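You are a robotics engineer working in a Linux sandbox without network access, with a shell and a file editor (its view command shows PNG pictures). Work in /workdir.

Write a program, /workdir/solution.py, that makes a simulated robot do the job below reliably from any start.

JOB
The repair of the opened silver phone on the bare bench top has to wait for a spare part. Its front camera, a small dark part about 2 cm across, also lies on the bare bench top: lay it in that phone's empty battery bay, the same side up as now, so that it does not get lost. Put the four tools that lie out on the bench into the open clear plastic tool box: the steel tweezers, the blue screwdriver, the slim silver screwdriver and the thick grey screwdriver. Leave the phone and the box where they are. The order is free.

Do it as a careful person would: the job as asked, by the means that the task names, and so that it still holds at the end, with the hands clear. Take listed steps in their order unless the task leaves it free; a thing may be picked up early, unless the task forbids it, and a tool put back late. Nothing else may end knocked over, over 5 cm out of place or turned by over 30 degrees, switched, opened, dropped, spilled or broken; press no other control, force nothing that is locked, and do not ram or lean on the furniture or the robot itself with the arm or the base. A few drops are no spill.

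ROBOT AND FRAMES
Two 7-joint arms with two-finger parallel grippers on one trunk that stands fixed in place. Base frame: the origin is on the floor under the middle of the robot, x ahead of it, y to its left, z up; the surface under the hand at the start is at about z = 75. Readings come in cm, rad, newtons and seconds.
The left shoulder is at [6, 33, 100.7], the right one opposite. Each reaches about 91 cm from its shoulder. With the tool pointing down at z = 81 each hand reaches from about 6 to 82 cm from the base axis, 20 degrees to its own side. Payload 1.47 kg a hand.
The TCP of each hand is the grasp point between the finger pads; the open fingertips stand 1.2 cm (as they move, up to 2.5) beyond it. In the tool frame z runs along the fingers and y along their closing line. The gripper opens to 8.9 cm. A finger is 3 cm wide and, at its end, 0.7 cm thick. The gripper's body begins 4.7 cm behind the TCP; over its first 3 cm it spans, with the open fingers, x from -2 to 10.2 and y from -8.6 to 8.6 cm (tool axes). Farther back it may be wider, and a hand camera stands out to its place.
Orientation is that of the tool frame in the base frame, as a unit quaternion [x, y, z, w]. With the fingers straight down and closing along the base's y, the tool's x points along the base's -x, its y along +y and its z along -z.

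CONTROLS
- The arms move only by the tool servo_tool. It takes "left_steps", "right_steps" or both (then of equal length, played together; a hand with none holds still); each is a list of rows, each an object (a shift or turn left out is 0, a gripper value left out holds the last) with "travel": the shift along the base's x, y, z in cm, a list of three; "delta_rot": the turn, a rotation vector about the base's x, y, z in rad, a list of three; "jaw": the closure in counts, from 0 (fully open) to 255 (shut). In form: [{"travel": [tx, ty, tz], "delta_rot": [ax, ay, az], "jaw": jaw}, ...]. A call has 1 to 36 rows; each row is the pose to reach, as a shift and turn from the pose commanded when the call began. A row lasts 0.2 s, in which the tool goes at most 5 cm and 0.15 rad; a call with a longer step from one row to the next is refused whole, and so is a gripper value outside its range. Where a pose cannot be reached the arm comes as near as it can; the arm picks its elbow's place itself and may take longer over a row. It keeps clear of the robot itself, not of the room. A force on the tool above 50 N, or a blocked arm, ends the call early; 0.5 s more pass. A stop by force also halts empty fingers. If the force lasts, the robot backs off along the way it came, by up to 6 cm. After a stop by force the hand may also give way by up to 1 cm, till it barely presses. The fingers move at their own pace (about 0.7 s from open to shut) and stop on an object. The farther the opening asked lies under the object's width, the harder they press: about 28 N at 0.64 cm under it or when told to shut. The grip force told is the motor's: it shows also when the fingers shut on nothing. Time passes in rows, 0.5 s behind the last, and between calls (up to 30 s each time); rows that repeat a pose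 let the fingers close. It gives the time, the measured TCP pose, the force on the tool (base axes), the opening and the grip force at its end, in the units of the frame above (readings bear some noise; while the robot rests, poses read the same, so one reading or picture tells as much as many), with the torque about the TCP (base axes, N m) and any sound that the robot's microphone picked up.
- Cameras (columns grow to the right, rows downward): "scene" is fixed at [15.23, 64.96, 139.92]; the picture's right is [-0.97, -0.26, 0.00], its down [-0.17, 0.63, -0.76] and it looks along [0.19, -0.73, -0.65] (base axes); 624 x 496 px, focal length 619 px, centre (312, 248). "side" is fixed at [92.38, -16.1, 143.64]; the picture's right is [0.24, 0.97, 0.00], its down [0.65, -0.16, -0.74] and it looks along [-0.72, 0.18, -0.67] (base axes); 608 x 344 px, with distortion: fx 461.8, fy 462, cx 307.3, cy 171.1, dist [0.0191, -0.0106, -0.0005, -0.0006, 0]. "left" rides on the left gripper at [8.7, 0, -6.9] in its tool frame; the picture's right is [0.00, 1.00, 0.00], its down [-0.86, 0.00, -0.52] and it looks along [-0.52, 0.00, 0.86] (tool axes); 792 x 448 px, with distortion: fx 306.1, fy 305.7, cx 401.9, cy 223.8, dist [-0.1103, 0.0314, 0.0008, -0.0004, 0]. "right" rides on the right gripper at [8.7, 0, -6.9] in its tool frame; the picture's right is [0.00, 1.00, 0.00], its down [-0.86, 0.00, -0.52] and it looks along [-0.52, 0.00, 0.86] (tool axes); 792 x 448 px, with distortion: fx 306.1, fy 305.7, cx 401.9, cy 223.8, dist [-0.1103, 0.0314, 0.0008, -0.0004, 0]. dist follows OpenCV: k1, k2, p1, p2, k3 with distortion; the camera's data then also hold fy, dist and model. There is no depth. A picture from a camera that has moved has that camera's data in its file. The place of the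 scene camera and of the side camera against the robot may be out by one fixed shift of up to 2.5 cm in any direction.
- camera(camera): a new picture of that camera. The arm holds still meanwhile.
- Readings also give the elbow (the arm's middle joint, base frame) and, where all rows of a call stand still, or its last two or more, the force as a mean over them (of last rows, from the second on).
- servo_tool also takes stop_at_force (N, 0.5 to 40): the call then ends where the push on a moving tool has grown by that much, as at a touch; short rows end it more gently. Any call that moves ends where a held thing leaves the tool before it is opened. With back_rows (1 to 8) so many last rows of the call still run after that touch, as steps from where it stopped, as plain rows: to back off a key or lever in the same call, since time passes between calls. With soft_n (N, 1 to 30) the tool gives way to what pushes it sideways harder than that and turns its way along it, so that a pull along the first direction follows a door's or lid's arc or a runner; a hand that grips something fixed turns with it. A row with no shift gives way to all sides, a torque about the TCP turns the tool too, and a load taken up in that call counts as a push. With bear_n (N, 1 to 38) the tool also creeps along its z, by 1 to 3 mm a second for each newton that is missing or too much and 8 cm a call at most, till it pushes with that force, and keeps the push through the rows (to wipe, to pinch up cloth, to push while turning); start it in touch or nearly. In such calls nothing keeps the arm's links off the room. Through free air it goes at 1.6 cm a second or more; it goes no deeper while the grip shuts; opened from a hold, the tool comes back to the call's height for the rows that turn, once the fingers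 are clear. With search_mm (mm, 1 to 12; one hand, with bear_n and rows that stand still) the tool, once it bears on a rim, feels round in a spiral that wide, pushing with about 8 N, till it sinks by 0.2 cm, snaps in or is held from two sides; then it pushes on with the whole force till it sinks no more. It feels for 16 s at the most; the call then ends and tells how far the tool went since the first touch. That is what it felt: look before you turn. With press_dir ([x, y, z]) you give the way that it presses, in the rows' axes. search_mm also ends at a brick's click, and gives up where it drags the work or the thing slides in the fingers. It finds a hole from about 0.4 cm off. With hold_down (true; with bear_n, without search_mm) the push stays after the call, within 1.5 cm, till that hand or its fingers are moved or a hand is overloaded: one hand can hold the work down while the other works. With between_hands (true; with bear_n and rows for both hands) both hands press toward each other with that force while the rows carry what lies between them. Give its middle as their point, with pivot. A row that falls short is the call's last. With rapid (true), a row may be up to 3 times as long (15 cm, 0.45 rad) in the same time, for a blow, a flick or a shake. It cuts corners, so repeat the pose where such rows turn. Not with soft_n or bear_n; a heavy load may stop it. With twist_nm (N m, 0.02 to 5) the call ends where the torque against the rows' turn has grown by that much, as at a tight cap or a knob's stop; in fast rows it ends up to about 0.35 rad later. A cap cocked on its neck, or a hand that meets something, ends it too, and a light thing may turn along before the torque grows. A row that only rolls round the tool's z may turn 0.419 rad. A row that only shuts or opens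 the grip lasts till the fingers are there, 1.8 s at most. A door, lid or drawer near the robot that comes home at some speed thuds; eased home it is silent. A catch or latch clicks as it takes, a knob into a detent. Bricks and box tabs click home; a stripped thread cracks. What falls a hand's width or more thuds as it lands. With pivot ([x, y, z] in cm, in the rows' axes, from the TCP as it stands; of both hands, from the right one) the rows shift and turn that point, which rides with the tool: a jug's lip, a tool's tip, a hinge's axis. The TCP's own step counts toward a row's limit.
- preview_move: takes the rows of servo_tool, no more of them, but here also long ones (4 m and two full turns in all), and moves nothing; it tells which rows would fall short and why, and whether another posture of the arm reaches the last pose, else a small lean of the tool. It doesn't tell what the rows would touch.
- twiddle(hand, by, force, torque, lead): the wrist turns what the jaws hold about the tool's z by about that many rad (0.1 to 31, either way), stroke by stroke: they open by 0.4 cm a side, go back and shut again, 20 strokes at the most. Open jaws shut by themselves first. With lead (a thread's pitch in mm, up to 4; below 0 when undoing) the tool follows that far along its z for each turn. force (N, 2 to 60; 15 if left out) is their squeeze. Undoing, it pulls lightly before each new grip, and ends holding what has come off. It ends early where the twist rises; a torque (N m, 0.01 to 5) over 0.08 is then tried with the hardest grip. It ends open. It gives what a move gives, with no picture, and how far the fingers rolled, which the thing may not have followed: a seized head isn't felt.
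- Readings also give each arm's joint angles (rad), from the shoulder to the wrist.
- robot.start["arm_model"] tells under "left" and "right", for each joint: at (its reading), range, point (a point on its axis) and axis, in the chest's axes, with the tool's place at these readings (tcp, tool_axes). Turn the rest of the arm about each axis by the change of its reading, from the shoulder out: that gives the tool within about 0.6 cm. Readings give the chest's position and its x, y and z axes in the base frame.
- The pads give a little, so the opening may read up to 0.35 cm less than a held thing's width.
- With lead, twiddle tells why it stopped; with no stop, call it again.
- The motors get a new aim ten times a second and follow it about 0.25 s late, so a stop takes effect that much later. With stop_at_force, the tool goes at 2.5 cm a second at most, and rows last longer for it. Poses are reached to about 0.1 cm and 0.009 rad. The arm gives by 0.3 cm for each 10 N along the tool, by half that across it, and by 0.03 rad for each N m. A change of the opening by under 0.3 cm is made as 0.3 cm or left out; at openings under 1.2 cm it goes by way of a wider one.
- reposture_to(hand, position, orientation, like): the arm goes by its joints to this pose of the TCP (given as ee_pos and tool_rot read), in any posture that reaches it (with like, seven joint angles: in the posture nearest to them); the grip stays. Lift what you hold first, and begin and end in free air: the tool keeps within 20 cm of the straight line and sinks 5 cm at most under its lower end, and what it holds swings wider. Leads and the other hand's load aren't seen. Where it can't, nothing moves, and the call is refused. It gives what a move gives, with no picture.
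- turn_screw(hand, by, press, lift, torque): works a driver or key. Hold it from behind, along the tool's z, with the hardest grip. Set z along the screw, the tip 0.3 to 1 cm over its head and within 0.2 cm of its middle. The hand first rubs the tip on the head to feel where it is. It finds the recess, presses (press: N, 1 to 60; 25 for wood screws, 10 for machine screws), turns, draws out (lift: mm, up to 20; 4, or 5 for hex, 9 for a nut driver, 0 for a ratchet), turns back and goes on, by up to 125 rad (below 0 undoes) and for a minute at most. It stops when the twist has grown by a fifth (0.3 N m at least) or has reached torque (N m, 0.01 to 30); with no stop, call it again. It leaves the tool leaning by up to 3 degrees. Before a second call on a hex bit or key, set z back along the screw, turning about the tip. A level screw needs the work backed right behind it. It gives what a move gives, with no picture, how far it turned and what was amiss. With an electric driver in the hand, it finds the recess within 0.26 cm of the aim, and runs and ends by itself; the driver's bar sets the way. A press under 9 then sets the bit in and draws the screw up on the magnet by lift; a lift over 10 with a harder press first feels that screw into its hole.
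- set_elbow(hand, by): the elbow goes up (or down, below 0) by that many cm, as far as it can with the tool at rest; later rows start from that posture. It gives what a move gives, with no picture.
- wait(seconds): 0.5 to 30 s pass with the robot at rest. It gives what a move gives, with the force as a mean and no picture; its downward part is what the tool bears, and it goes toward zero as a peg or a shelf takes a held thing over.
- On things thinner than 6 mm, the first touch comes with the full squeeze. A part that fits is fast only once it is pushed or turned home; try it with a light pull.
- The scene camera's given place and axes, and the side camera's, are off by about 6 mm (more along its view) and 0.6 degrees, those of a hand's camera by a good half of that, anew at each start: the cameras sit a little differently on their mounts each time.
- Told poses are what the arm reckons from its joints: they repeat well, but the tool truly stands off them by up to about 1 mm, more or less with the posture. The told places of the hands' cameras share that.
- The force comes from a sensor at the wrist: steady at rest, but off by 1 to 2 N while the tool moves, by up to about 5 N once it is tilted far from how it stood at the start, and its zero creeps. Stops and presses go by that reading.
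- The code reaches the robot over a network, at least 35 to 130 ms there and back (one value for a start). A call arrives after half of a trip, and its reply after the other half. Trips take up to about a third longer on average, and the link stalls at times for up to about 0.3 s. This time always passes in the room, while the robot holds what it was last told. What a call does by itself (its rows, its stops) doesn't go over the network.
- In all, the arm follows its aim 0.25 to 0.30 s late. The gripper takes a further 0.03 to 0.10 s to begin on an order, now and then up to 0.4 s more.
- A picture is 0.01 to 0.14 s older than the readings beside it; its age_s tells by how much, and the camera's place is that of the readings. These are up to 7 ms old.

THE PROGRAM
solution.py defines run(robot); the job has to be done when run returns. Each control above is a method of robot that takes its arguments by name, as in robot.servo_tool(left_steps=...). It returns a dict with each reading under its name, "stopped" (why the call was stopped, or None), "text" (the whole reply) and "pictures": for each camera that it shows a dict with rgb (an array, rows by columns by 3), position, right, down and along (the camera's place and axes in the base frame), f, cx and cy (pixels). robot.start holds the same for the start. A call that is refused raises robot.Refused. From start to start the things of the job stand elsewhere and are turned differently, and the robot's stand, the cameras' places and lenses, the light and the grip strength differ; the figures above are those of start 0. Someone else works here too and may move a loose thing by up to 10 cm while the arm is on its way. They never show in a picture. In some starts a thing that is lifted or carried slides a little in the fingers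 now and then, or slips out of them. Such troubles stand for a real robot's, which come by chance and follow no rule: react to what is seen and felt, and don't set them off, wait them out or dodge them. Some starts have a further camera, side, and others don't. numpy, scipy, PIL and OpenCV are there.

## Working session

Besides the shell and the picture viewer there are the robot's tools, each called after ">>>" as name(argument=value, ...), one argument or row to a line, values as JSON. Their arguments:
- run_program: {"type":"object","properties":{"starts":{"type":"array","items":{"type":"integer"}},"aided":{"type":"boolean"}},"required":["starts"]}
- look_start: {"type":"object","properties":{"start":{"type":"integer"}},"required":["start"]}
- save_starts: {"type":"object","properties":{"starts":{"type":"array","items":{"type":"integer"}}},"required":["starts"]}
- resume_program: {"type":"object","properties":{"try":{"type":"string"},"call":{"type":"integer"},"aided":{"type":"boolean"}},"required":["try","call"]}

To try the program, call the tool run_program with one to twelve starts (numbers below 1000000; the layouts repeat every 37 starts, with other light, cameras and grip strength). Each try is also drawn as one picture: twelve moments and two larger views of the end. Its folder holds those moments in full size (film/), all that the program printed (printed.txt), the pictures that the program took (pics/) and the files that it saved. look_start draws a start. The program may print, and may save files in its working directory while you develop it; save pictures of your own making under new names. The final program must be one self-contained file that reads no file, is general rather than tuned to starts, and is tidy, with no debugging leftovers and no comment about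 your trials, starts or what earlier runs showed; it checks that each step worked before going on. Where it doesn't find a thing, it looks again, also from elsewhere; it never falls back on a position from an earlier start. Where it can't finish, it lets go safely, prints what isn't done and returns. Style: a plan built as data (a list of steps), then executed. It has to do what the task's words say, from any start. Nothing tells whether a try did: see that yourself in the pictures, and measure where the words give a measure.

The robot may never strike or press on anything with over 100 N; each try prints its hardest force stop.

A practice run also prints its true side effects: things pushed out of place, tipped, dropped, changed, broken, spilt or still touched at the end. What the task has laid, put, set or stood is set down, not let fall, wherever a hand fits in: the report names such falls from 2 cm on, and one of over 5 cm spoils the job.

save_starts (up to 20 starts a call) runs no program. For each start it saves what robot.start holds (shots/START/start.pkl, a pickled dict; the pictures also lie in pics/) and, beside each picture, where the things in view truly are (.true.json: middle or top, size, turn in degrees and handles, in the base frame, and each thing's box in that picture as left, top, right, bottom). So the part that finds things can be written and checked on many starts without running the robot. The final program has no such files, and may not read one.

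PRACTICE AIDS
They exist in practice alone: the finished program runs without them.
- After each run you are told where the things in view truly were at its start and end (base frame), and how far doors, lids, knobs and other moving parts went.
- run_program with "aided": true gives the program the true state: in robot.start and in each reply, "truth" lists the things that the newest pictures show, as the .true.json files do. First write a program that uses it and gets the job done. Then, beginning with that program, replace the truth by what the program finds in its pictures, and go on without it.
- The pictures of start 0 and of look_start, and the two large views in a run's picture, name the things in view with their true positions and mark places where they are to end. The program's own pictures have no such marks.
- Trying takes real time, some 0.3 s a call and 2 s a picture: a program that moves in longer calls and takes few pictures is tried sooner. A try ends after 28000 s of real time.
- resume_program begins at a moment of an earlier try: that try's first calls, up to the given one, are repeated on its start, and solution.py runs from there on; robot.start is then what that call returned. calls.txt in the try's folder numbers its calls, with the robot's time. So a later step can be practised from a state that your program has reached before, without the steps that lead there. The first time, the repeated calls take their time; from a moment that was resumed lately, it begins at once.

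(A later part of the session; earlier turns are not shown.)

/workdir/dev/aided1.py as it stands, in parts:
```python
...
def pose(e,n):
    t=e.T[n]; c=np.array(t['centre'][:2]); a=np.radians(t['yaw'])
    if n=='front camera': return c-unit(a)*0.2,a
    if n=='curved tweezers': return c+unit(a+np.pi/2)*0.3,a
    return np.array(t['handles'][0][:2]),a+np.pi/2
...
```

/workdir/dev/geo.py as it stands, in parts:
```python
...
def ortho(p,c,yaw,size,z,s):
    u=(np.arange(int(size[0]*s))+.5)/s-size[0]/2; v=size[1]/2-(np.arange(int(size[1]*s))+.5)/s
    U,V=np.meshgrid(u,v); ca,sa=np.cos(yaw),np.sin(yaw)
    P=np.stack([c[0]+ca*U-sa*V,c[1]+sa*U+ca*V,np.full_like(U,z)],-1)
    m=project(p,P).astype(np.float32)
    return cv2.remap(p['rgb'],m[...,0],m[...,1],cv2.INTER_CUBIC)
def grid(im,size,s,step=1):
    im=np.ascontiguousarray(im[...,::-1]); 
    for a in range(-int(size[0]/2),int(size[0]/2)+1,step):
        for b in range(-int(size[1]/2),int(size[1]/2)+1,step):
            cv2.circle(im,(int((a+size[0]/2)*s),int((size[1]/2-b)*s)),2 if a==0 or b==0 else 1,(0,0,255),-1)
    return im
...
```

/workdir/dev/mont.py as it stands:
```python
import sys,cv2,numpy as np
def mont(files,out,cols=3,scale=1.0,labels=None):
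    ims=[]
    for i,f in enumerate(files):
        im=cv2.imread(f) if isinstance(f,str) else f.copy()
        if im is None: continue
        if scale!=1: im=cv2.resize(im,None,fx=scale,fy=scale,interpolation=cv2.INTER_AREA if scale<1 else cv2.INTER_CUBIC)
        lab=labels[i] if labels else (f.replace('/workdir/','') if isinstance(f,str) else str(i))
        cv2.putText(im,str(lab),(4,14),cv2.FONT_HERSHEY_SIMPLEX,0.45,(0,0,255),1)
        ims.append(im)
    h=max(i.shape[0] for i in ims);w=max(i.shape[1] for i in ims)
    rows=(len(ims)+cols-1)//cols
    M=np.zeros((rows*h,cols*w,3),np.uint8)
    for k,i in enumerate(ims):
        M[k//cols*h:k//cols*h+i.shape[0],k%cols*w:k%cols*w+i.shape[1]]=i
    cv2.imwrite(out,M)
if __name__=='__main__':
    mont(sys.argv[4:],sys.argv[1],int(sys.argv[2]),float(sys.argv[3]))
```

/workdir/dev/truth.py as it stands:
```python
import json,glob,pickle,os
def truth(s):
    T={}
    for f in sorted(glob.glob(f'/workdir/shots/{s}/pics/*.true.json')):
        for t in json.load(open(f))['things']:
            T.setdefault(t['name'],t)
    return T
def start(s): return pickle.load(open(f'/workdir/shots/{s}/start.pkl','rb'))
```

```bash
cd /workdir/dev && cat > p1_camera.py <<'E'
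"""Lays the front camera in the phone's battery bay and puts four tools into the clear box.

Everything is found in the hand cameras' pictures, by matching drawings of the things to
them. Lengths are in cm and angles in rad, in the base frame unless said otherwise.
"""
from dataclasses import dataclass, field
from itertools import product

import cv2
import numpy as np
from scipy.optimize import least_squares, minimize
from scipy.spatial.transform import Rotation

BENCH = 75.0


# ---------------------------------------------------------------- plane geometry

def wrap(angle):
    return (angle + np.pi) % (2 * np.pi) - np.pi


def unit(angle):
    return np.array([np.cos(angle), np.sin(angle)])


def turning(angle):
    return np.column_stack([unit(angle), unit(angle + np.pi / 2)])


def rectangle(x0, x1, y0, y1, corner=0.0):
    centres = [(x1 - corner, y1 - corner), (x0 + corner, y1 - corner),
               (x0 + corner, y0 + corner), (x1 - corner, y0 + corner)]
    return np.array([centre + corner * unit((quarter + part) * np.pi / 2)
                     for quarter, centre in enumerate(centres) for part in np.linspace(0, 1, 5)])


def disc(x, y, radius):
    return rectangle(x - radius, x + radius, y - radius, y + radius, radius)


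@dataclass
class Pose:
    """A place and heading on the bench, and how well a drawing matched there."""
    xy: np.ndarray
    yaw: float
    score: float = 0.0

    def to_base(self, points):
        return np.asarray(points) @ turning(self.yaw).T + self.xy

    def to_own(self, points):
        return (np.asarray(points) - self.xy) @ turning(self.yaw)

    def near(self, other, distance, angle=np.pi):
        return (np.linalg.norm(self.xy - other.xy) <= distance
                and abs(wrap(self.yaw - other.yaw)) <= angle)


# ---------------------------------------------------------------- hand cameras

CAMERA_PLACE = np.array([8.66, 0.0, -6.9])
CAMERA_AXES = np.array([[0, 1, 0], [-0.8559, 0, -0.5172], [-0.5172, 0, 0.8559]]).T
# Straight stretches of an open finger's silhouette, in the tool frame.
FINGER_EDGES = np.array([
    [(1.484, 5.333, -2.2), (1.484, 5.333, -0.7)], [(1.484, 5.227, 0.0), (1.484, 5.227, 1.0)],
    [(1.484, 5.0, 1.1), (1.484, 4.7, 1.1)], [(1.1, 4.44, 1.054), (-1.1, 4.44, 1.054)],
    [(-1.412, 4.44, 0.6), (-1.412, 4.44, -2.0)]])
GREY, LIGHT, BLUE, BUSY, SEEN = range(5)


def to_pixels(picture, points):
    """Pixels of points that are given in the camera's own axes."""
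    depth = np.maximum(points[..., 2], 0.1)
    x, y = np.clip(points[..., 0] / depth, -3, 3), np.clip(points[..., 1] / depth, -3, 3)
    k1, k2, p1, p2, k3 = picture.get("dist", np.zeros(5))
    r2 = x * x + y * y
    radial = 1 + r2 * (k1 + r2 * (k2 + r2 * k3))
    column = x * radial + 2 * p1 * x * y + p2 * (r2 + 2 * x * x)
    row = y * radial + 2 * p2 * x * y + p1 * (r2 + 2 * y * y)
    return np.stack([picture["f"] * column + picture["cx"],
                     picture.get("fy", picture["f"]) * row + picture["cy"]], -1)


def read(image, pixels):
    """The image at a two-dimensional array of pixels; zero outside it."""
    return cv2.remap(image, pixels.astype(np.float32), None, cv2.INTER_LINEAR)


def fit_mount(pictures):
    """The shift and turn of a camera on its mount, from where it sees the open fingers."""
    ends = np.concatenate([FINGER_EDGES, FINGER_EDGES[:, ::-1] * (1, -1, 1)])
    points = np.linspace(ends[:, 0], ends[:, 1], 8, axis=1)
    points = (points - CAMERA_PLACE) @ CAMERA_AXES

    def silhouette(mount):
        moved = (points - mount[:3]) @ Rotation.from_rotvec(mount[3:]).as_matrix()
        return to_pixels(pictures[0], moved).reshape(-1, 2)

    nominal = silhouette(np.zeros(6))
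    outward = np.repeat(nominal[7::8] - nominal[::8], 8, axis=0) @ turning(np.pi / 2).T
    outward /= np.linalg.norm(outward, axis=1, keepdims=True)
    images = [np.log(cv2.GaussianBlur(np.float32(p["rgb"]).mean(2), (0, 0), 0.8) + 100)
              for p in pictures]
    across, along = np.arange(-0.7, 0.71, 0.1), np.arange(-1.2, 1.21, 0.15)
    trials = np.array([[*shift, 0, 0, 0] for shift in product(across, across, along)])
    drawn = np.array([silhouette(trial) for trial in trials])
    contrast = sum(np.tanh(3 * (read(image, drawn + 2 * outward) - read(image, drawn - 2 * outward)))
                   for image in images)
    mount = trials[contrast.sum(1).argmax()]

    offsets = np.arange(-4, 4.01, 0.1)
    spread = np.array([0.16, 0.16, 0.35, 0.006, 0.006, 0.006])
    for _ in range(3):
        guess = silhouette(mount)
        scan = guess + offsets[:, None, None] * outward
        step = np.mean([read(image, scan + outward) - read(image, scan - outward)
                        for image in images], 0)
        edge, sharp = guess + offsets[step.argmax(0), None] * outward, step.max(0) > 0.1
        mount = least_squares(
            lambda m: np.r_[((silhouette(m) - edge) * outward).sum(1) * sharp, m / spread],
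            mount, x_scale=spread, loss="soft_l1").x
    return mount


class View:
    """A hand camera's picture as layers: how grey (the bench is yellowish), how light, how
    blue and how busy each pixel is, and whether it shows the room rather than a finger."""

    def __init__(self, picture, mount, width):
        axes = np.column_stack([picture[name] for name in ("right", "down", "along")])
        turn = Rotation.from_rotvec(mount[3:]).as_matrix()
        self.picture = picture
        self.place = picture["position"] + axes @ mount[:3]
        self.axes = axes @ turn
        self.tool_axes = axes @ CAMERA_AXES.T
        self.tool_place = picture["position"] - self.tool_axes @ CAMERA_PLACE

        red, green, blue = cv2.split(cv2.GaussianBlur(np.float32(picture["rgb"]), (0, 0), 0.8) + 10)
        light = np.log((red + green + blue) / 3 + 30)
        slope = np.hypot(*np.gradient(light))
        seen = np.ones_like(light)
        for block in finger_blocks(width):
            corners = ((block - CAMERA_PLACE) @ CAMERA_AXES - mount[:3]) @ turn
            cv2.fillConvexPoly(seen, cv2.convexHull(np.int32(to_pixels(picture, corners))), 0)
        self.layers = [np.clip(np.log(2 * blue / (red + green)), -0.32, 0.1), light,
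                       np.clip(np.log((green + blue) / (2 * red)), 0.1, 0.4),
                       cv2.GaussianBlur(np.tanh(slope / 0.05), (0, 0), 1.0), seen]

    def sample(self, points, layers):
        """The given layers at a grid of points, and which of the points are in sight."""
        pixels = to_pixels(self.picture, (points - self.place) @ self.axes)
        seen = np.float32(read(self.layers[SEEN], pixels) > 0.999)
        return {layer: read(self.layers[layer], pixels) for layer in layers}, seen


def tip_reach(width):
    """How far the fingertips stand beyond the TCP at this opening."""
    return np.interp(width, [0, 1.0, 3.0, 3.7, 5.4, 7.2, 8.9], [2.45, 2.5, 2.5, 2.45, 2.25, 1.85, 1.2])


def finger_blocks(width):
    """Corners of blocks that enclose the fingers and their links, in the tool frame."""
    inner, tip = width / 2, tip_reach(width)
    blocks = [((-1.6, 1.6), (inner - 0.1, inner + 1.1), (tip - 6.0, tip + 0.05)),
              ((-1.9, 1.9), (inner - 0.2, inner + 2.0), (tip - 6.5, tip - 3.4)),
              ((-1.9, 1.9), (inner, inner + 4.5), (tip - 6.5, tip - 4.2))]
    return [np.array(list(product(*block))) * (1, side, 1) for block in blocks for side in (1, -1)]

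E
cat > t1.py <<'E'
from p1_camera import *
import pickle,time,geo
from mont import mont
L=pickle.load(open('../runs/003_start0/log.pkl','rb'))
M={}
for h in('left','right'):
    ps=[l['pic'] for l in L if l['cam']==h and l['st'][h+'_width']>8.7]
    t=time.time(); M[h]=fit_mount(ps); print(h,M[h].round(4),time.time()-t)
    for p in ps[:4]: print('    ',fit_mount([p]).round(4))
def cp(i):
    l=L[i];h=l['cam'];v=View(l['pic'],M[h],l['st'][h+'_width'])
    rgb=l['pic']['rgb'].copy(); rgb[v.layers[SEEN]==0,0]=120
    return dict(l['pic'],rgb=rgb,position=v.place,right=v.axes[:,0],down=v.axes[:,1],along=v.axes[:,2])
print([(i,l['tag']) for i,l in enumerate(L)])
from geo import ortho,grid
def G(i,c,yaw,size,z,s): return grid(ortho(cp(i),c,np.radians(yaw),size,z,s),size,s)
a=G(10,(35.8,-30.6),174,(20,13),77.4,40)
c=G(13,(36,-5),0,(16,13),75.75,50)
d=G(14,(31.5,7.9),-160,(16,4),75.4,50)
e=np.hstack([G(i,(34.2,19.1),-177,(4,3.2),75.4,100) for i in (4,1)])
e2=np.hstack([G(i,(34.2,19.1),-177,(4,3.2),75.4,100) for i in (2,3)])
f=G(5,(41.6,28.9),0,(16,9),75.5,50)
mont([c,np.vstack([d,f]),a,np.vstack([e,e2])],'/tmp/a.png',2)
E
python3 t1.py
```

```text
left [-1.667e-01 -1.258e-01  3.105e-01  1.200e-03 -3.000e-04  3.800e-03] 0.317549467086792
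     [-1.443e-01 -1.372e-01  3.101e-01  1.000e-04 -1.300e-03  5.800e-03]
     [-0.1715 -0.1194  0.3006  0.0011  0.0007  0.0045]
     [-0.1662 -0.0978  0.3064  0.0035 -0.0009  0.0034]
     [-1.687e-01 -1.317e-01  3.083e-01  1.300e-03 -2.000e-04  3.600e-03]
right [ 6.030e-02 -1.722e-01  2.519e-01  1.100e-03  1.300e-03 -2.000e-04] 0.4141814708709717
     [ 0.0318 -0.1612  0.2451  0.0011  0.0025 -0.0023]
     [ 8.610e-02 -1.266e-01  2.519e-01  5.100e-03 -5.000e-04 -1.000e-04]
     [ 5.210e-02 -1.590e-01  2.406e-01  2.400e-03  2.100e-03 -2.000e-04]
     [ 4.560e-02 -1.698e-01  2.509e-01  1.400e-03  2.200e-03 -2.000e-04]
[(0, 'survey'), (1, 'cam'), (2, 'cam'), (3, 'cam'), (4, 'cam'), (5, 'bay'), (6, ''), (7, ''), (8, 'survey'), (9, 'survey'), (10, 'box'), (11, 'box'), (12, 'box'), (13, 'drivers'), (14, 'tw'), (15, 'tw'), (16, 'touch'), (17, ''), (18, 'touch'), (19, '')]
```

View /tmp/a.png

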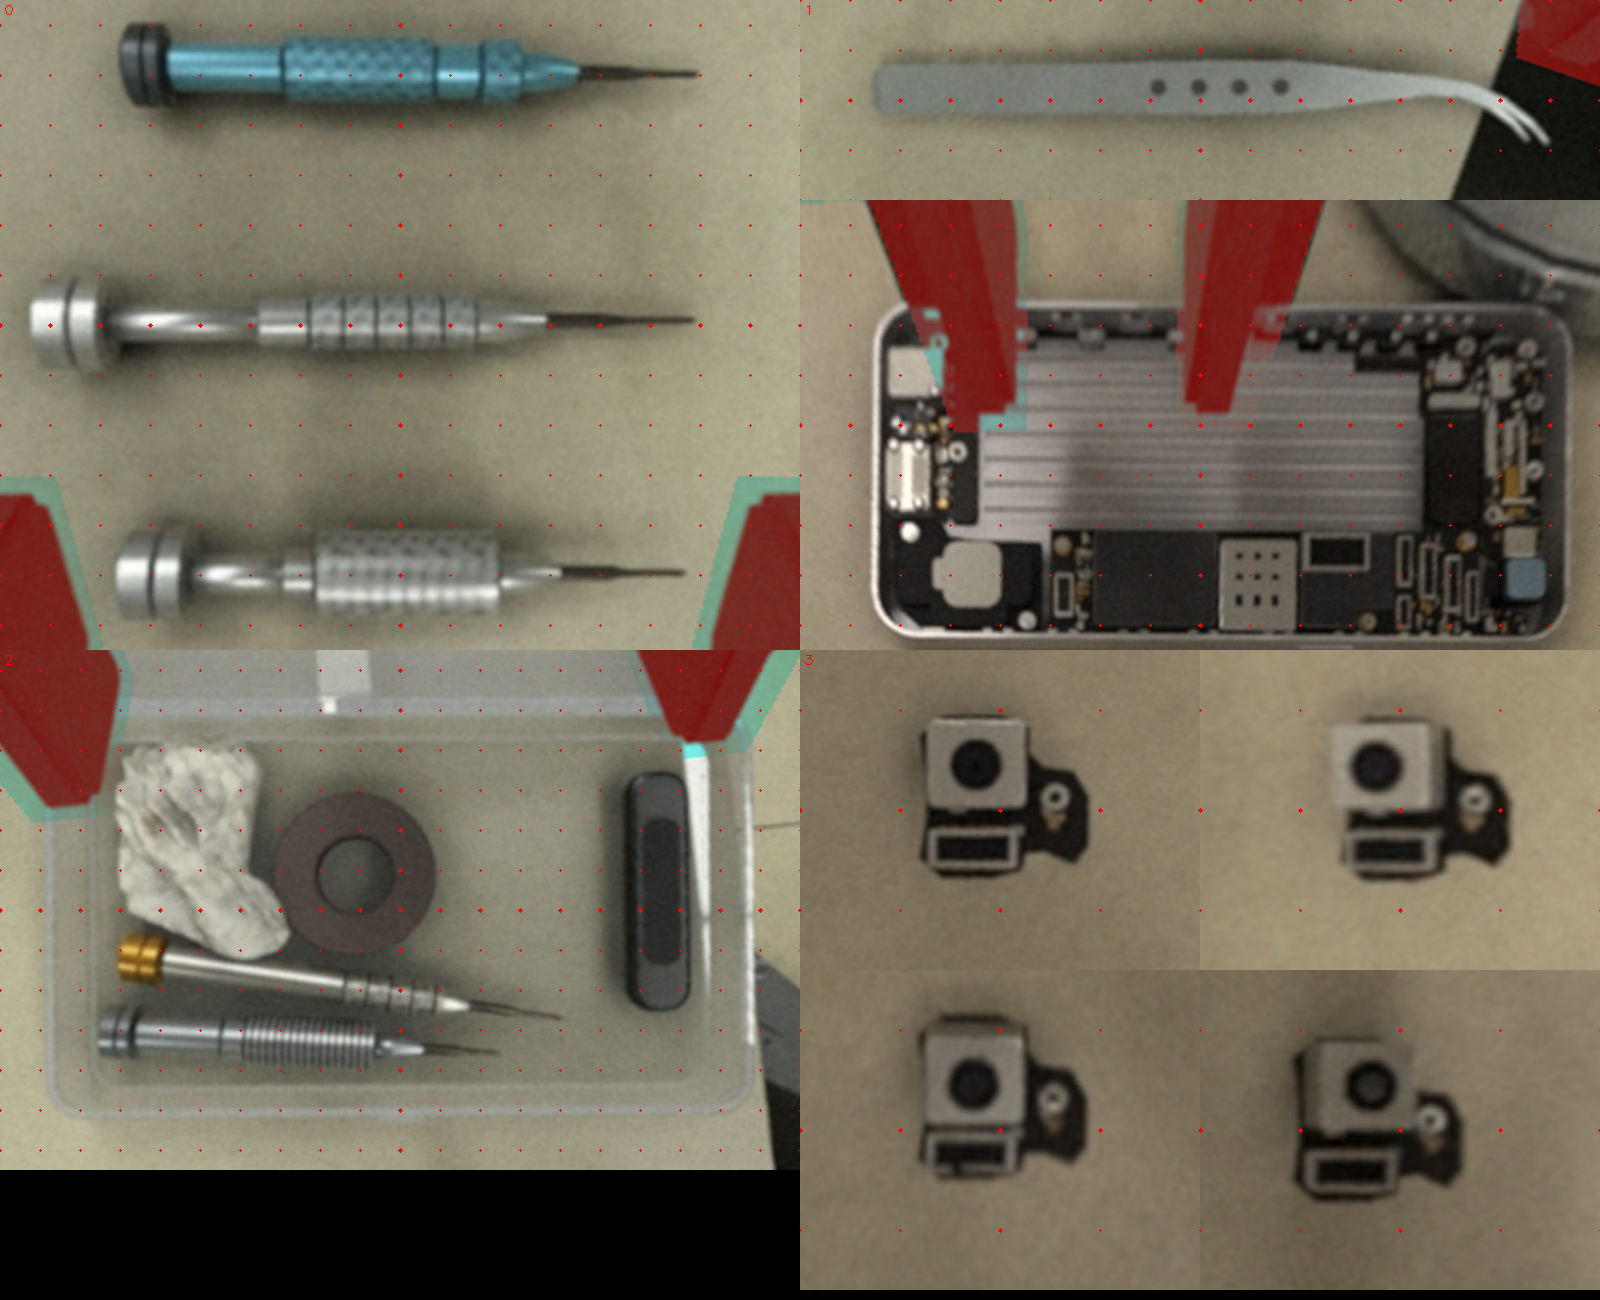

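```bash
cd /workdir/dev && cat > t2.py <<'E'
from p1_camera import *
from truth import *
from mont import mont
acc=0;n=0;ims=[]
for s in range(27):
    p=start(s)['pictures']['right'];v=View(p,fit_mount([p]),8.88);t=truth(s)['clear tool box']
    P=Pose(np.array(t['top'][:2]),np.radians(t['yaw']))
    g=np.stack(np.meshgrid((np.arange(480)+.5)/20-12,18-(np.arange(520)+.5)/20),-1)
    z=np.where(g[...,1]>5,77.4-(g[...,1]-5)*0.14,77.4)
    l,seen=v.sample(np.dstack([P.to_base(g),z]),[GREY,LIGHT])
    im=np.hstack([(l[GREY]-np.median(v.layers[GREY][50:200,350:500]))*900+70,(l[LIGHT]-4.2)*180]);seen=np.hstack([seen,seen])
    acc=acc+im*seen;n=n+seen
im=cv2.cvtColor(np.uint8(np.clip(acc/np.maximum(n,1),0,255)),cv2.COLOR_GRAY2BGR)
for a in range(0,960,20):
    for b in range(0,520,20): cv2.circle(im,(a,b),2 if(a%480==240 or b==360) else 0,(0,0,255),-1)
cv2.imwrite('/tmp/a.png',im)
E
python3 t2.py
```

```text
(no output)
```

View /tmp/a.png

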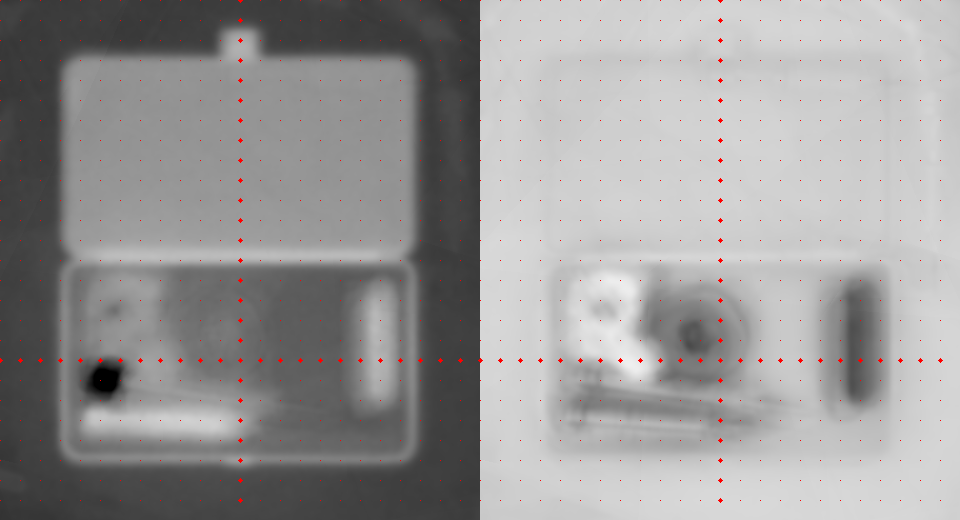

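```bash
cd /workdir/dev && cat > p2_match.py <<'E'

# ---------------------------------------------------------------- matching drawings

GRAIN = {GREY: 0.012, LIGHT: 0.06, BLUE: 0.02, BUSY: 0.08}


class Drawing:
    """How a thing looks from above. Each sheet is (layer, weight, margin, patches) and each
    patch (outline, height, value), painted in order over a margin of value 0; a patch of
    value None is left out of the comparison."""

    def __init__(self, sheets, height, cell, coarse, turns):
        self.height, self.cell, self.coarse, self.turns = height, cell, coarse, turns
        self.radius = max(np.linalg.norm(outline, axis=1).max() + margin
                          for _, _, margin, patches in sheets for outline, _, _ in patches)
        self.size = (2 * int(self.radius / (cell * coarse)) + 3) * coarse
        self.sheets = [(layer, weight, *self.paint(margin, patches))
                       for layer, weight, margin, patches in sheets]
        self.dots = []
        for layer, weight, values, mask, heights in self.sheets:
            rows, columns = np.nonzero(mask > 0.9)
            places = (np.column_stack([columns, rows]) - (self.size - 1) / 2) * cell
            self.dots.append((layer, weight, places, heights[rows, columns], values[rows, columns]))

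    def paint(self, margin, patches):
        fine = 4
        canvas = np.zeros((self.size * fine, self.size * fine, 3), np.float32)
        shapes = [[np.int32(np.floor((outline / self.cell + self.size / 2) * fine))]
                  for outline, _, _ in patches]
        for shape, (_, height, value) in zip(shapes, patches):
            if value is not None and margin:
                cv2.polylines(canvas, shape, True, (0, 1, height), int(2 * fine * margin / self.cell))
        for shape, (_, height, value) in zip(shapes, patches):
            cv2.fillPoly(canvas, shape, (0, 0, 0) if value is None else (value, 1, height))
        small = cv2.resize(canvas, (self.size, self.size), interpolation=cv2.INTER_AREA)
        soft = cv2.GaussianBlur(small, (0, 0), 0.7)
        share = np.maximum(soft[..., 1], 1e-3)
        return soft[..., 0] / share, small[..., 1], soft[..., 2] / share

    def compare(self, view, place_dots):
        """Weighted correlation with the view, and the part of the drawing that is in sight."""
        score = in_sight = 0.0
        for layer, weight, places, heights, drawn in self.dots:
            found, seen = view.sample(place_dots(places, heights)[None], [layer])
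            seen = seen[0] > 0
            in_sight += weight * seen.mean()
            if seen.sum() > 10:
                a, b = drawn[seen] - drawn[seen].mean(), found[layer][0, seen]
                energy = max(a @ a, 0.6 * drawn.var() * len(drawn))
                score += weight * (a @ b) / np.sqrt(energy * len(b) * (b.var() + GRAIN[layer] ** 2))
        return score, in_sight

    def compare_at(self, view, pose, lift=0.0):
        return self.compare(view, lambda places, heights: np.column_stack(
            [pose.to_base(places), BENCH + lift + heights]))

    def refine(self, view, pose, lift=0.0):
        scale = self.cell * self.coarse * np.array([1, 1, 1.5 / self.radius])
        start = np.r_[pose.xy, pose.yaw]

        def shifted(step):
            x, y, yaw = start + step * scale
            return Pose(np.array([x, y]), wrap(yaw))

        step, score = climb(lambda step: self.compare_at(view, shifted(step), lift)[0], 3)
        best = shifted(step)
        best.score = score
        return best

    def search(self, view, centre, reach, count=4, lift=0.0):
        """The best distinct matches within reach of the centre, the best first."""
        pitch, side = self.cell * self.coarse, self.size // self.coarse
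        cells = 2 * int(reach / pitch) + side
        line = (np.arange(cells * self.coarse) - (cells * self.coarse - 1) / 2) * self.cell
        x, y = np.meshgrid(centre[0] + line, centre[1] + line)
        ground = np.dstack([x, y, np.full_like(x, BENCH + lift + self.height)])
        layers, seen = view.sample(ground, {sheet[0] for sheet in self.sheets})

        def shrink(image):
            return cv2.resize(image, None, fx=1 / self.coarse, fy=1 / self.coarse,
                              interpolation=cv2.INTER_AREA)

        def slide(image, stamp):
            return cv2.matchTemplate(image, stamp, cv2.TM_CCORR)

        seen = np.float32(shrink(seen) > 0.99)
        layers = {layer: shrink(image) * seen for layer, image in layers.items()}
        yaws = np.arange(self.turns) * 2 * np.pi / self.turns
        scores = np.zeros((self.turns, cells - side + 1, cells - side + 1), np.float32)
        for score, yaw in zip(scores, yaws):
            turn = cv2.getRotationMatrix2D(((self.size - 1) / 2,) * 2, -np.degrees(yaw), 1)
            for layer, weight, values, mask, _ in self.sheets:
                level = values - (values * mask).sum() / mask.sum()
                drawn, mask = (shrink(cv2.warpAffine(image, turn, image.shape))
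                               for image in (level * mask, mask))
                image = layers[layer]
                area = np.maximum(slide(seen, mask), 1)
                mean = slide(image, mask) / area
                variance = np.maximum(slide(image * image, mask) / area - mean ** 2, 0)
                agreement = slide(image, drawn) - mean * slide(seen, drawn)
                score += weight * agreement / np.sqrt(
                    (drawn ** 2).sum() * area * (variance + GRAIN[layer] ** 2))

        starts = []
        for _ in range(count):
            k, row, column = np.unravel_index(scores.argmax(), scores.shape)
            starts.append(Pose(centre + (np.array([column, row]) - int(reach / pitch)) * pitch, yaws[k]))
            span = int(0.4 * self.radius / pitch) + 1
            alike = abs(wrap(yaws - yaws[k])) < 0.6
            scores[alike, max(row - span, 0):row + span + 1, max(column - span, 0):column + span + 1] = -1
        return sorted((self.refine(view, pose, lift) for pose in starts), key=lambda pose: -pose.score)


def climb(merit, size):
    """The nearest maximum of a function of steps of about unit size, and its value."""
    result = minimize(lambda step: -merit(step), np.zeros(size), method="Nelder-Mead",
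                      options={"initial_simplex": np.eye(size + 1, size, -1), "xatol": 0.04,
                               "fatol": 1e-3, "maxfev": 150})
    return result.x, -result.fun


# ---------------------------------------------------------------- the things

@dataclass(eq=False)
class Thing:
    """Its own frame has its origin where it is gripped and its y along the closing line."""
    name: str
    drawing: Drawing
    outlines: list
    least_score: float
    width: float = 0.0
    blue: bool = False


def turned_part(*profile):
    """Outline of a round part from its (place along the axis, radius) pairs."""
    half = np.array(profile)
    return np.concatenate([half, half[::-1] * (1, -1)])


def screwdriver(name, width, height, cap, neck, grip, cone_end, tip, blue=False):
    handle = [turned_part((cap[0], cap[1]), (neck[0], cap[1])),
              turned_part((neck[0], neck[1]), (grip[0], neck[1])),
              turned_part((grip[0], width / 2), (grip[1], width / 2)),
              turned_part((grip[1], 0.46), (cone_end, 0.2))]
    bit = turned_part((cone_end, 0.15), (tip, 0.08))
    solid = [(part, height, 1) for part in handle]
    colour = (BLUE, 0.5, 0.6, solid[1:]) if blue else (GREY, 0.5, 0.6, solid + [(bit, height, None)])
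    sheets = [colour, (BUSY, 0.25, 0.7, solid + [(bit * (1, 2), height, 1.3)]),
              (LIGHT, 0.25, 0.5, [(bit, height, -1), (handle[-1], height, None)])]
    return Thing(name, Drawing(sheets, height, 0.1, 3, 72), handle + [bit], 0.5, width, blue)


def tweezers():
    blade = turned_part((-6.55, 0.42), (-6.3, 0.5), (-3, 0.5), (0.5, 0.56), (2, 0.52), (4.3, 0.2))
    beak = np.array([(4.3, 0.24), (5.3, 0.15), (6.1, -0.3), (6.8, -1.0), (6.5, -1.05),
                     (5.8, -0.45), (5.1, -0.18), (4.3, -0.16)])
    holes = [(disc(x, 0, 0.17), 0.5, -1) for x in (-0.83, 0, 0.8, 1.62)]
    sheets = [(GREY, 0.8, 0.6, [(blade, 0.35, 1), (beak, 0.45, 0.8)]),
              (LIGHT, 0.2, 0, [(rectangle(-2.2, 2.4, -0.32, 0.32), 0.5, 0)] + holes)]
    return Thing("tweezers", Drawing(sheets, 0.4, 0.1, 3, 72), [blade, beak], 0.55, 1.05)


def front_camera():
    flex = np.array([(-0.57, 0.34), (-0.48, 0.49), (0.52, 0.49), (0.6, 0.03), (1.01, -0.08),
                     (1.15, -0.34), (1.15, -0.82), (1.03, -1.01), (0.7, -0.91), (0.46, -0.91),
                     (0.43, -1.13), (-0.38, -1.16), (-0.57, -0.95)])
    patches = [(flex, 0.07, -1), (rectangle(-0.47, 0.43, -1.07, -0.65), 0.2, -0.3),
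               (rectangle(-0.39, 0.35, -0.99, -0.73), 0.2, -1), (disc(0.82, -0.35, 0.14), 0.1, -0.3),
               (rectangle(-0.51, 0.51, -0.45, 0.45), 0.3, 0), (disc(0, 0, 0.4), 0.42, 0),
               (disc(0, 0, 0.25), 0.42, -1)]
    drawing = Drawing([(LIGHT, 1.0, 0.6, patches)], 0.2, 0.07, 2, 24)
    return Thing("front camera", drawing, [flex], 0.62, 1.0)


def phone():
    """Its origin is the middle of the battery bay."""
    body = rectangle(-6.5, 7.4, -4.25, 2.5, 1.0)
    plates = [(-6.2, -5.2, 0.6, 1.6), (-6.2, -5.4, -1.7, -0.3), (-5.2, -4.0, -3.6, -2.3),
              (0.4, 1.9, -4.0, -2.3)]
    inside = [(body, 0.6, None), (rectangle(-6.25, 7.15, -4.0, 2.25, 0.8), 0.45, -1),
              (rectangle(-4.5, 4.5, -1.95, 1.85), 0.2, 0)]
    sheets = [(LIGHT, 0.6, 0, inside + [(rectangle(*plate), 0.5, 0) for plate in plates]),
              (GREY, 0.2, 1.0, [(body, 0.5, 1)]),
              (BUSY, 0.2, 1.0, [(body, 0.5, 1), (rectangle(-5.7, 6.6, -3.45, 1.7), 0.5, None)])]
    return Thing("phone", Drawing(sheets, 0.4, 0.13, 3, 60), [body], 0.5)


def tool_box():
    """Its origin is the middle of the tray; the lid lies open on its +y side."""
    tray, hollow = rectangle(-8.8, 8.8, -5.08, 5.08, 1.0), rectangle(-8.5, 8.5, -4.78, 4.78, 0.7)
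    contents = rectangle(-8.05, 8.05, -4.33, 4.33, 0.4)
    lid, latch = rectangle(-8.8, 8.8, 5.1, 15.2, 1.0), rectangle(-0.9, 0.9, 15.2, 16.6)
    hinge = rectangle(-8.0, 8.0, 4.8, 5.5)
    lid_patches = [(rectangle(-8.8, 8.8, 5.1, far, 1.0), RIM - 0.14 * (far - 6), 1)
                   for far in (15.2, 13, 11, 9, 7.2)]
    whole = lid_patches + [(latch, 0.9, 1), (tray, RIM, 1), (hollow, RIM, 0.4), (hinge, RIM, 1.4),
                           (contents, RIM, None), (rectangle(-7, 7, 7.5, 13.5), 0, None)]
    rim = [(tray, RIM, 1), (hollow, RIM, 0.25), (contents, RIM, None),
           (rectangle(-9.5, 9.5, 5.1, 6), RIM, None)]
    drawing = Drawing([(GREY, 0.45, 1.0, whole), (GREY, 0.55, 0.45, rim)], RIM, 0.12, 3, 120)
    return Thing("tool box", drawing, [tray, lid, latch], 0.45)


RIM = 2.35
BLUE_DRIVER = screwdriver("blue screwdriver", 1.27, 0.7, (-4.75, 0.82), (-3.85, 0.5),
                          (-1.55, 3.2), 4.35, 6.75, blue=True)
SLIM_DRIVER = screwdriver("slim silver screwdriver", 1.1, 0.7, (-6.2, 0.9), (-4.8, 0.38),
                          (-1.7, 2.65), 4.0, 7.0)
THICK_DRIVER = screwdriver("thick grey screwdriver", 1.68, 0.85, (-5.5, 0.88), (-4.2, 0.4),
                           (-1.55, 2.05), 3.35, 5.8)
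TWEEZERS, FRONT_CAMERA, PHONE, BOX = tweezers(), front_camera(), phone(), tool_box()
TOOLS = [TWEEZERS, BLUE_DRIVER, SLIM_DRIVER, THICK_DRIVER]

E
cat > ev.py <<'E'
import numpy as np
NAMES={'tweezers':'curved tweezers','blue screwdriver':'cross screwdriver','slim silver screwdriver':'five-point screwdriver','thick grey screwdriver':'three-point screwdriver','front camera':'front camera','phone':'silver housing battery bay','tool box':'clear tool box'}
def U(a): return np.array([np.cos(a),np.sin(a)])
def tpose(T,name):
    t=T.get(NAMES[name])
    if t is None: return None
    c=np.array(t.get('centre',t.get('top'))[:2]);a=np.radians(t['yaw'])
    if name=='tweezers': return c+0.25*U(a+np.pi/2),a
    if name=='front camera': return c-0.29*U(a)+0.36*U(a+np.pi/2),a
    if name=='phone': return c,a+np.pi/2
    if name=='tool box': return c,a
    h=np.array(t['handles'][0][:2]); b=np.arctan2(*(c-h)[::-1]); a+=np.pi/2
    if abs((a-b+np.pi)%(2*np.pi)-np.pi)>0.15: a=b
    return h+U(a)*{'b':-0.6,'s':0,'t':0.3}[name[0]],a
E
cat > t3.py <<'E'
exec(open('p1_camera.py').read()+open('p2_match.py').read())
from truth import *; from ev import *
import time,sys
cv2.setNumThreads(1)
for th in TOOLS+[FRONT_CAMERA,PHONE,BOX]:
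    R=[];t0=time.time();n=0
    for s in range(0,27):
        h='right' if th in(BOX,THICK_DRIVER,SLIM_DRIVER) else 'left'
        p=start(s)['pictures'][h];v=View(p,fit_mount([p]),8.88);P=Pose(*tpose(truth(s),th.name))
        if th.drawing.compare_at(v,P)[1]<0.9: continue
        c=th.drawing.search(v,np.array([44,P.xy[1]+3]),24,5);n+=1
        good=[k for k in c if k.near(P,1.5,0.4)];bad=[k for k in c if not k.near(P,1.5,0.4)];far=[k for k in c if not k.near(P,4)]
        R.append([s,good[0].score if good else 0,bad[0].score if bad else 0,far[0].score if far else 0,*(P.to_own(good[0].xy) if good else (np.nan,)*2),np.degrees(wrap(good[0].yaw-P.yaw)) if good else np.nan])
    R=np.array(R);print(th.name,n,'t %.1f'%((time.time()-t0)/n),'good',np.percentile(R[:,1],[0,20,50]).round(2),'bad',np.percentile(R[:,2],[50,100]).round(2),'far',np.percentile(R[:,3],[50,100]).round(2),'lost',R[R[:,1]<=R[:,2],0],'err',np.nanmean(R[:,4:],0).round(2),np.nanstd(R[:,4:],0).round(2),flush=True)
E
timeout 570 python3 t3.py
```

```text
tweezers 25 t 1.1 good [0.78 0.84 0.88] bad [0.69 0.76] far [0.63 0.74] lost [] err [-0.09  0.03  0.03] [0.25 0.17 0.65]
blue screwdriver 23 t 1.6 good [0.72 0.76 0.79] bad [0.59 0.61] far [0.45 0.55] lost [] err [-0.03  0.07  1.51] [0.19 0.16 0.39]
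slim silver screwdriver 20 t 1.6 good [0.76 0.79 0.81] bad [0.62 0.66] far [0.62 0.66] lost [] err [ 0.19 -0.07 -0.7 ] [0.22 0.12 0.33]
thick grey screwdriver 24 t 1.4 good [0.58 0.77 0.8 ] bad [0.76 0.78] far [0.76 0.78] lost [26.] err [ 0.03 -0.05 -0.34] [0.22 0.13 0.76]
front camera 27 t 0.7 good [0.86 0.89 0.91] bad [0.68 0.82] far [0.66 0.82] lost [] err [-0.    0.03  0.12] [0.14 0.15 1.04]
phone 27 t 1.3 good [0.77 0.78 0.79] bad [0.47 0.53] far [0.47 0.53] lost [] err [-0.02  0.02 -0.68] [0.18 0.14 0.26]
tool box 17 t 2.4 good [0.67 0.76 0.8 ] bad [0.48 0.53] far [0.48 0.53] lost [] err [-0.06 -0.07 -0.06] [0.19 0.15 0.47]
```

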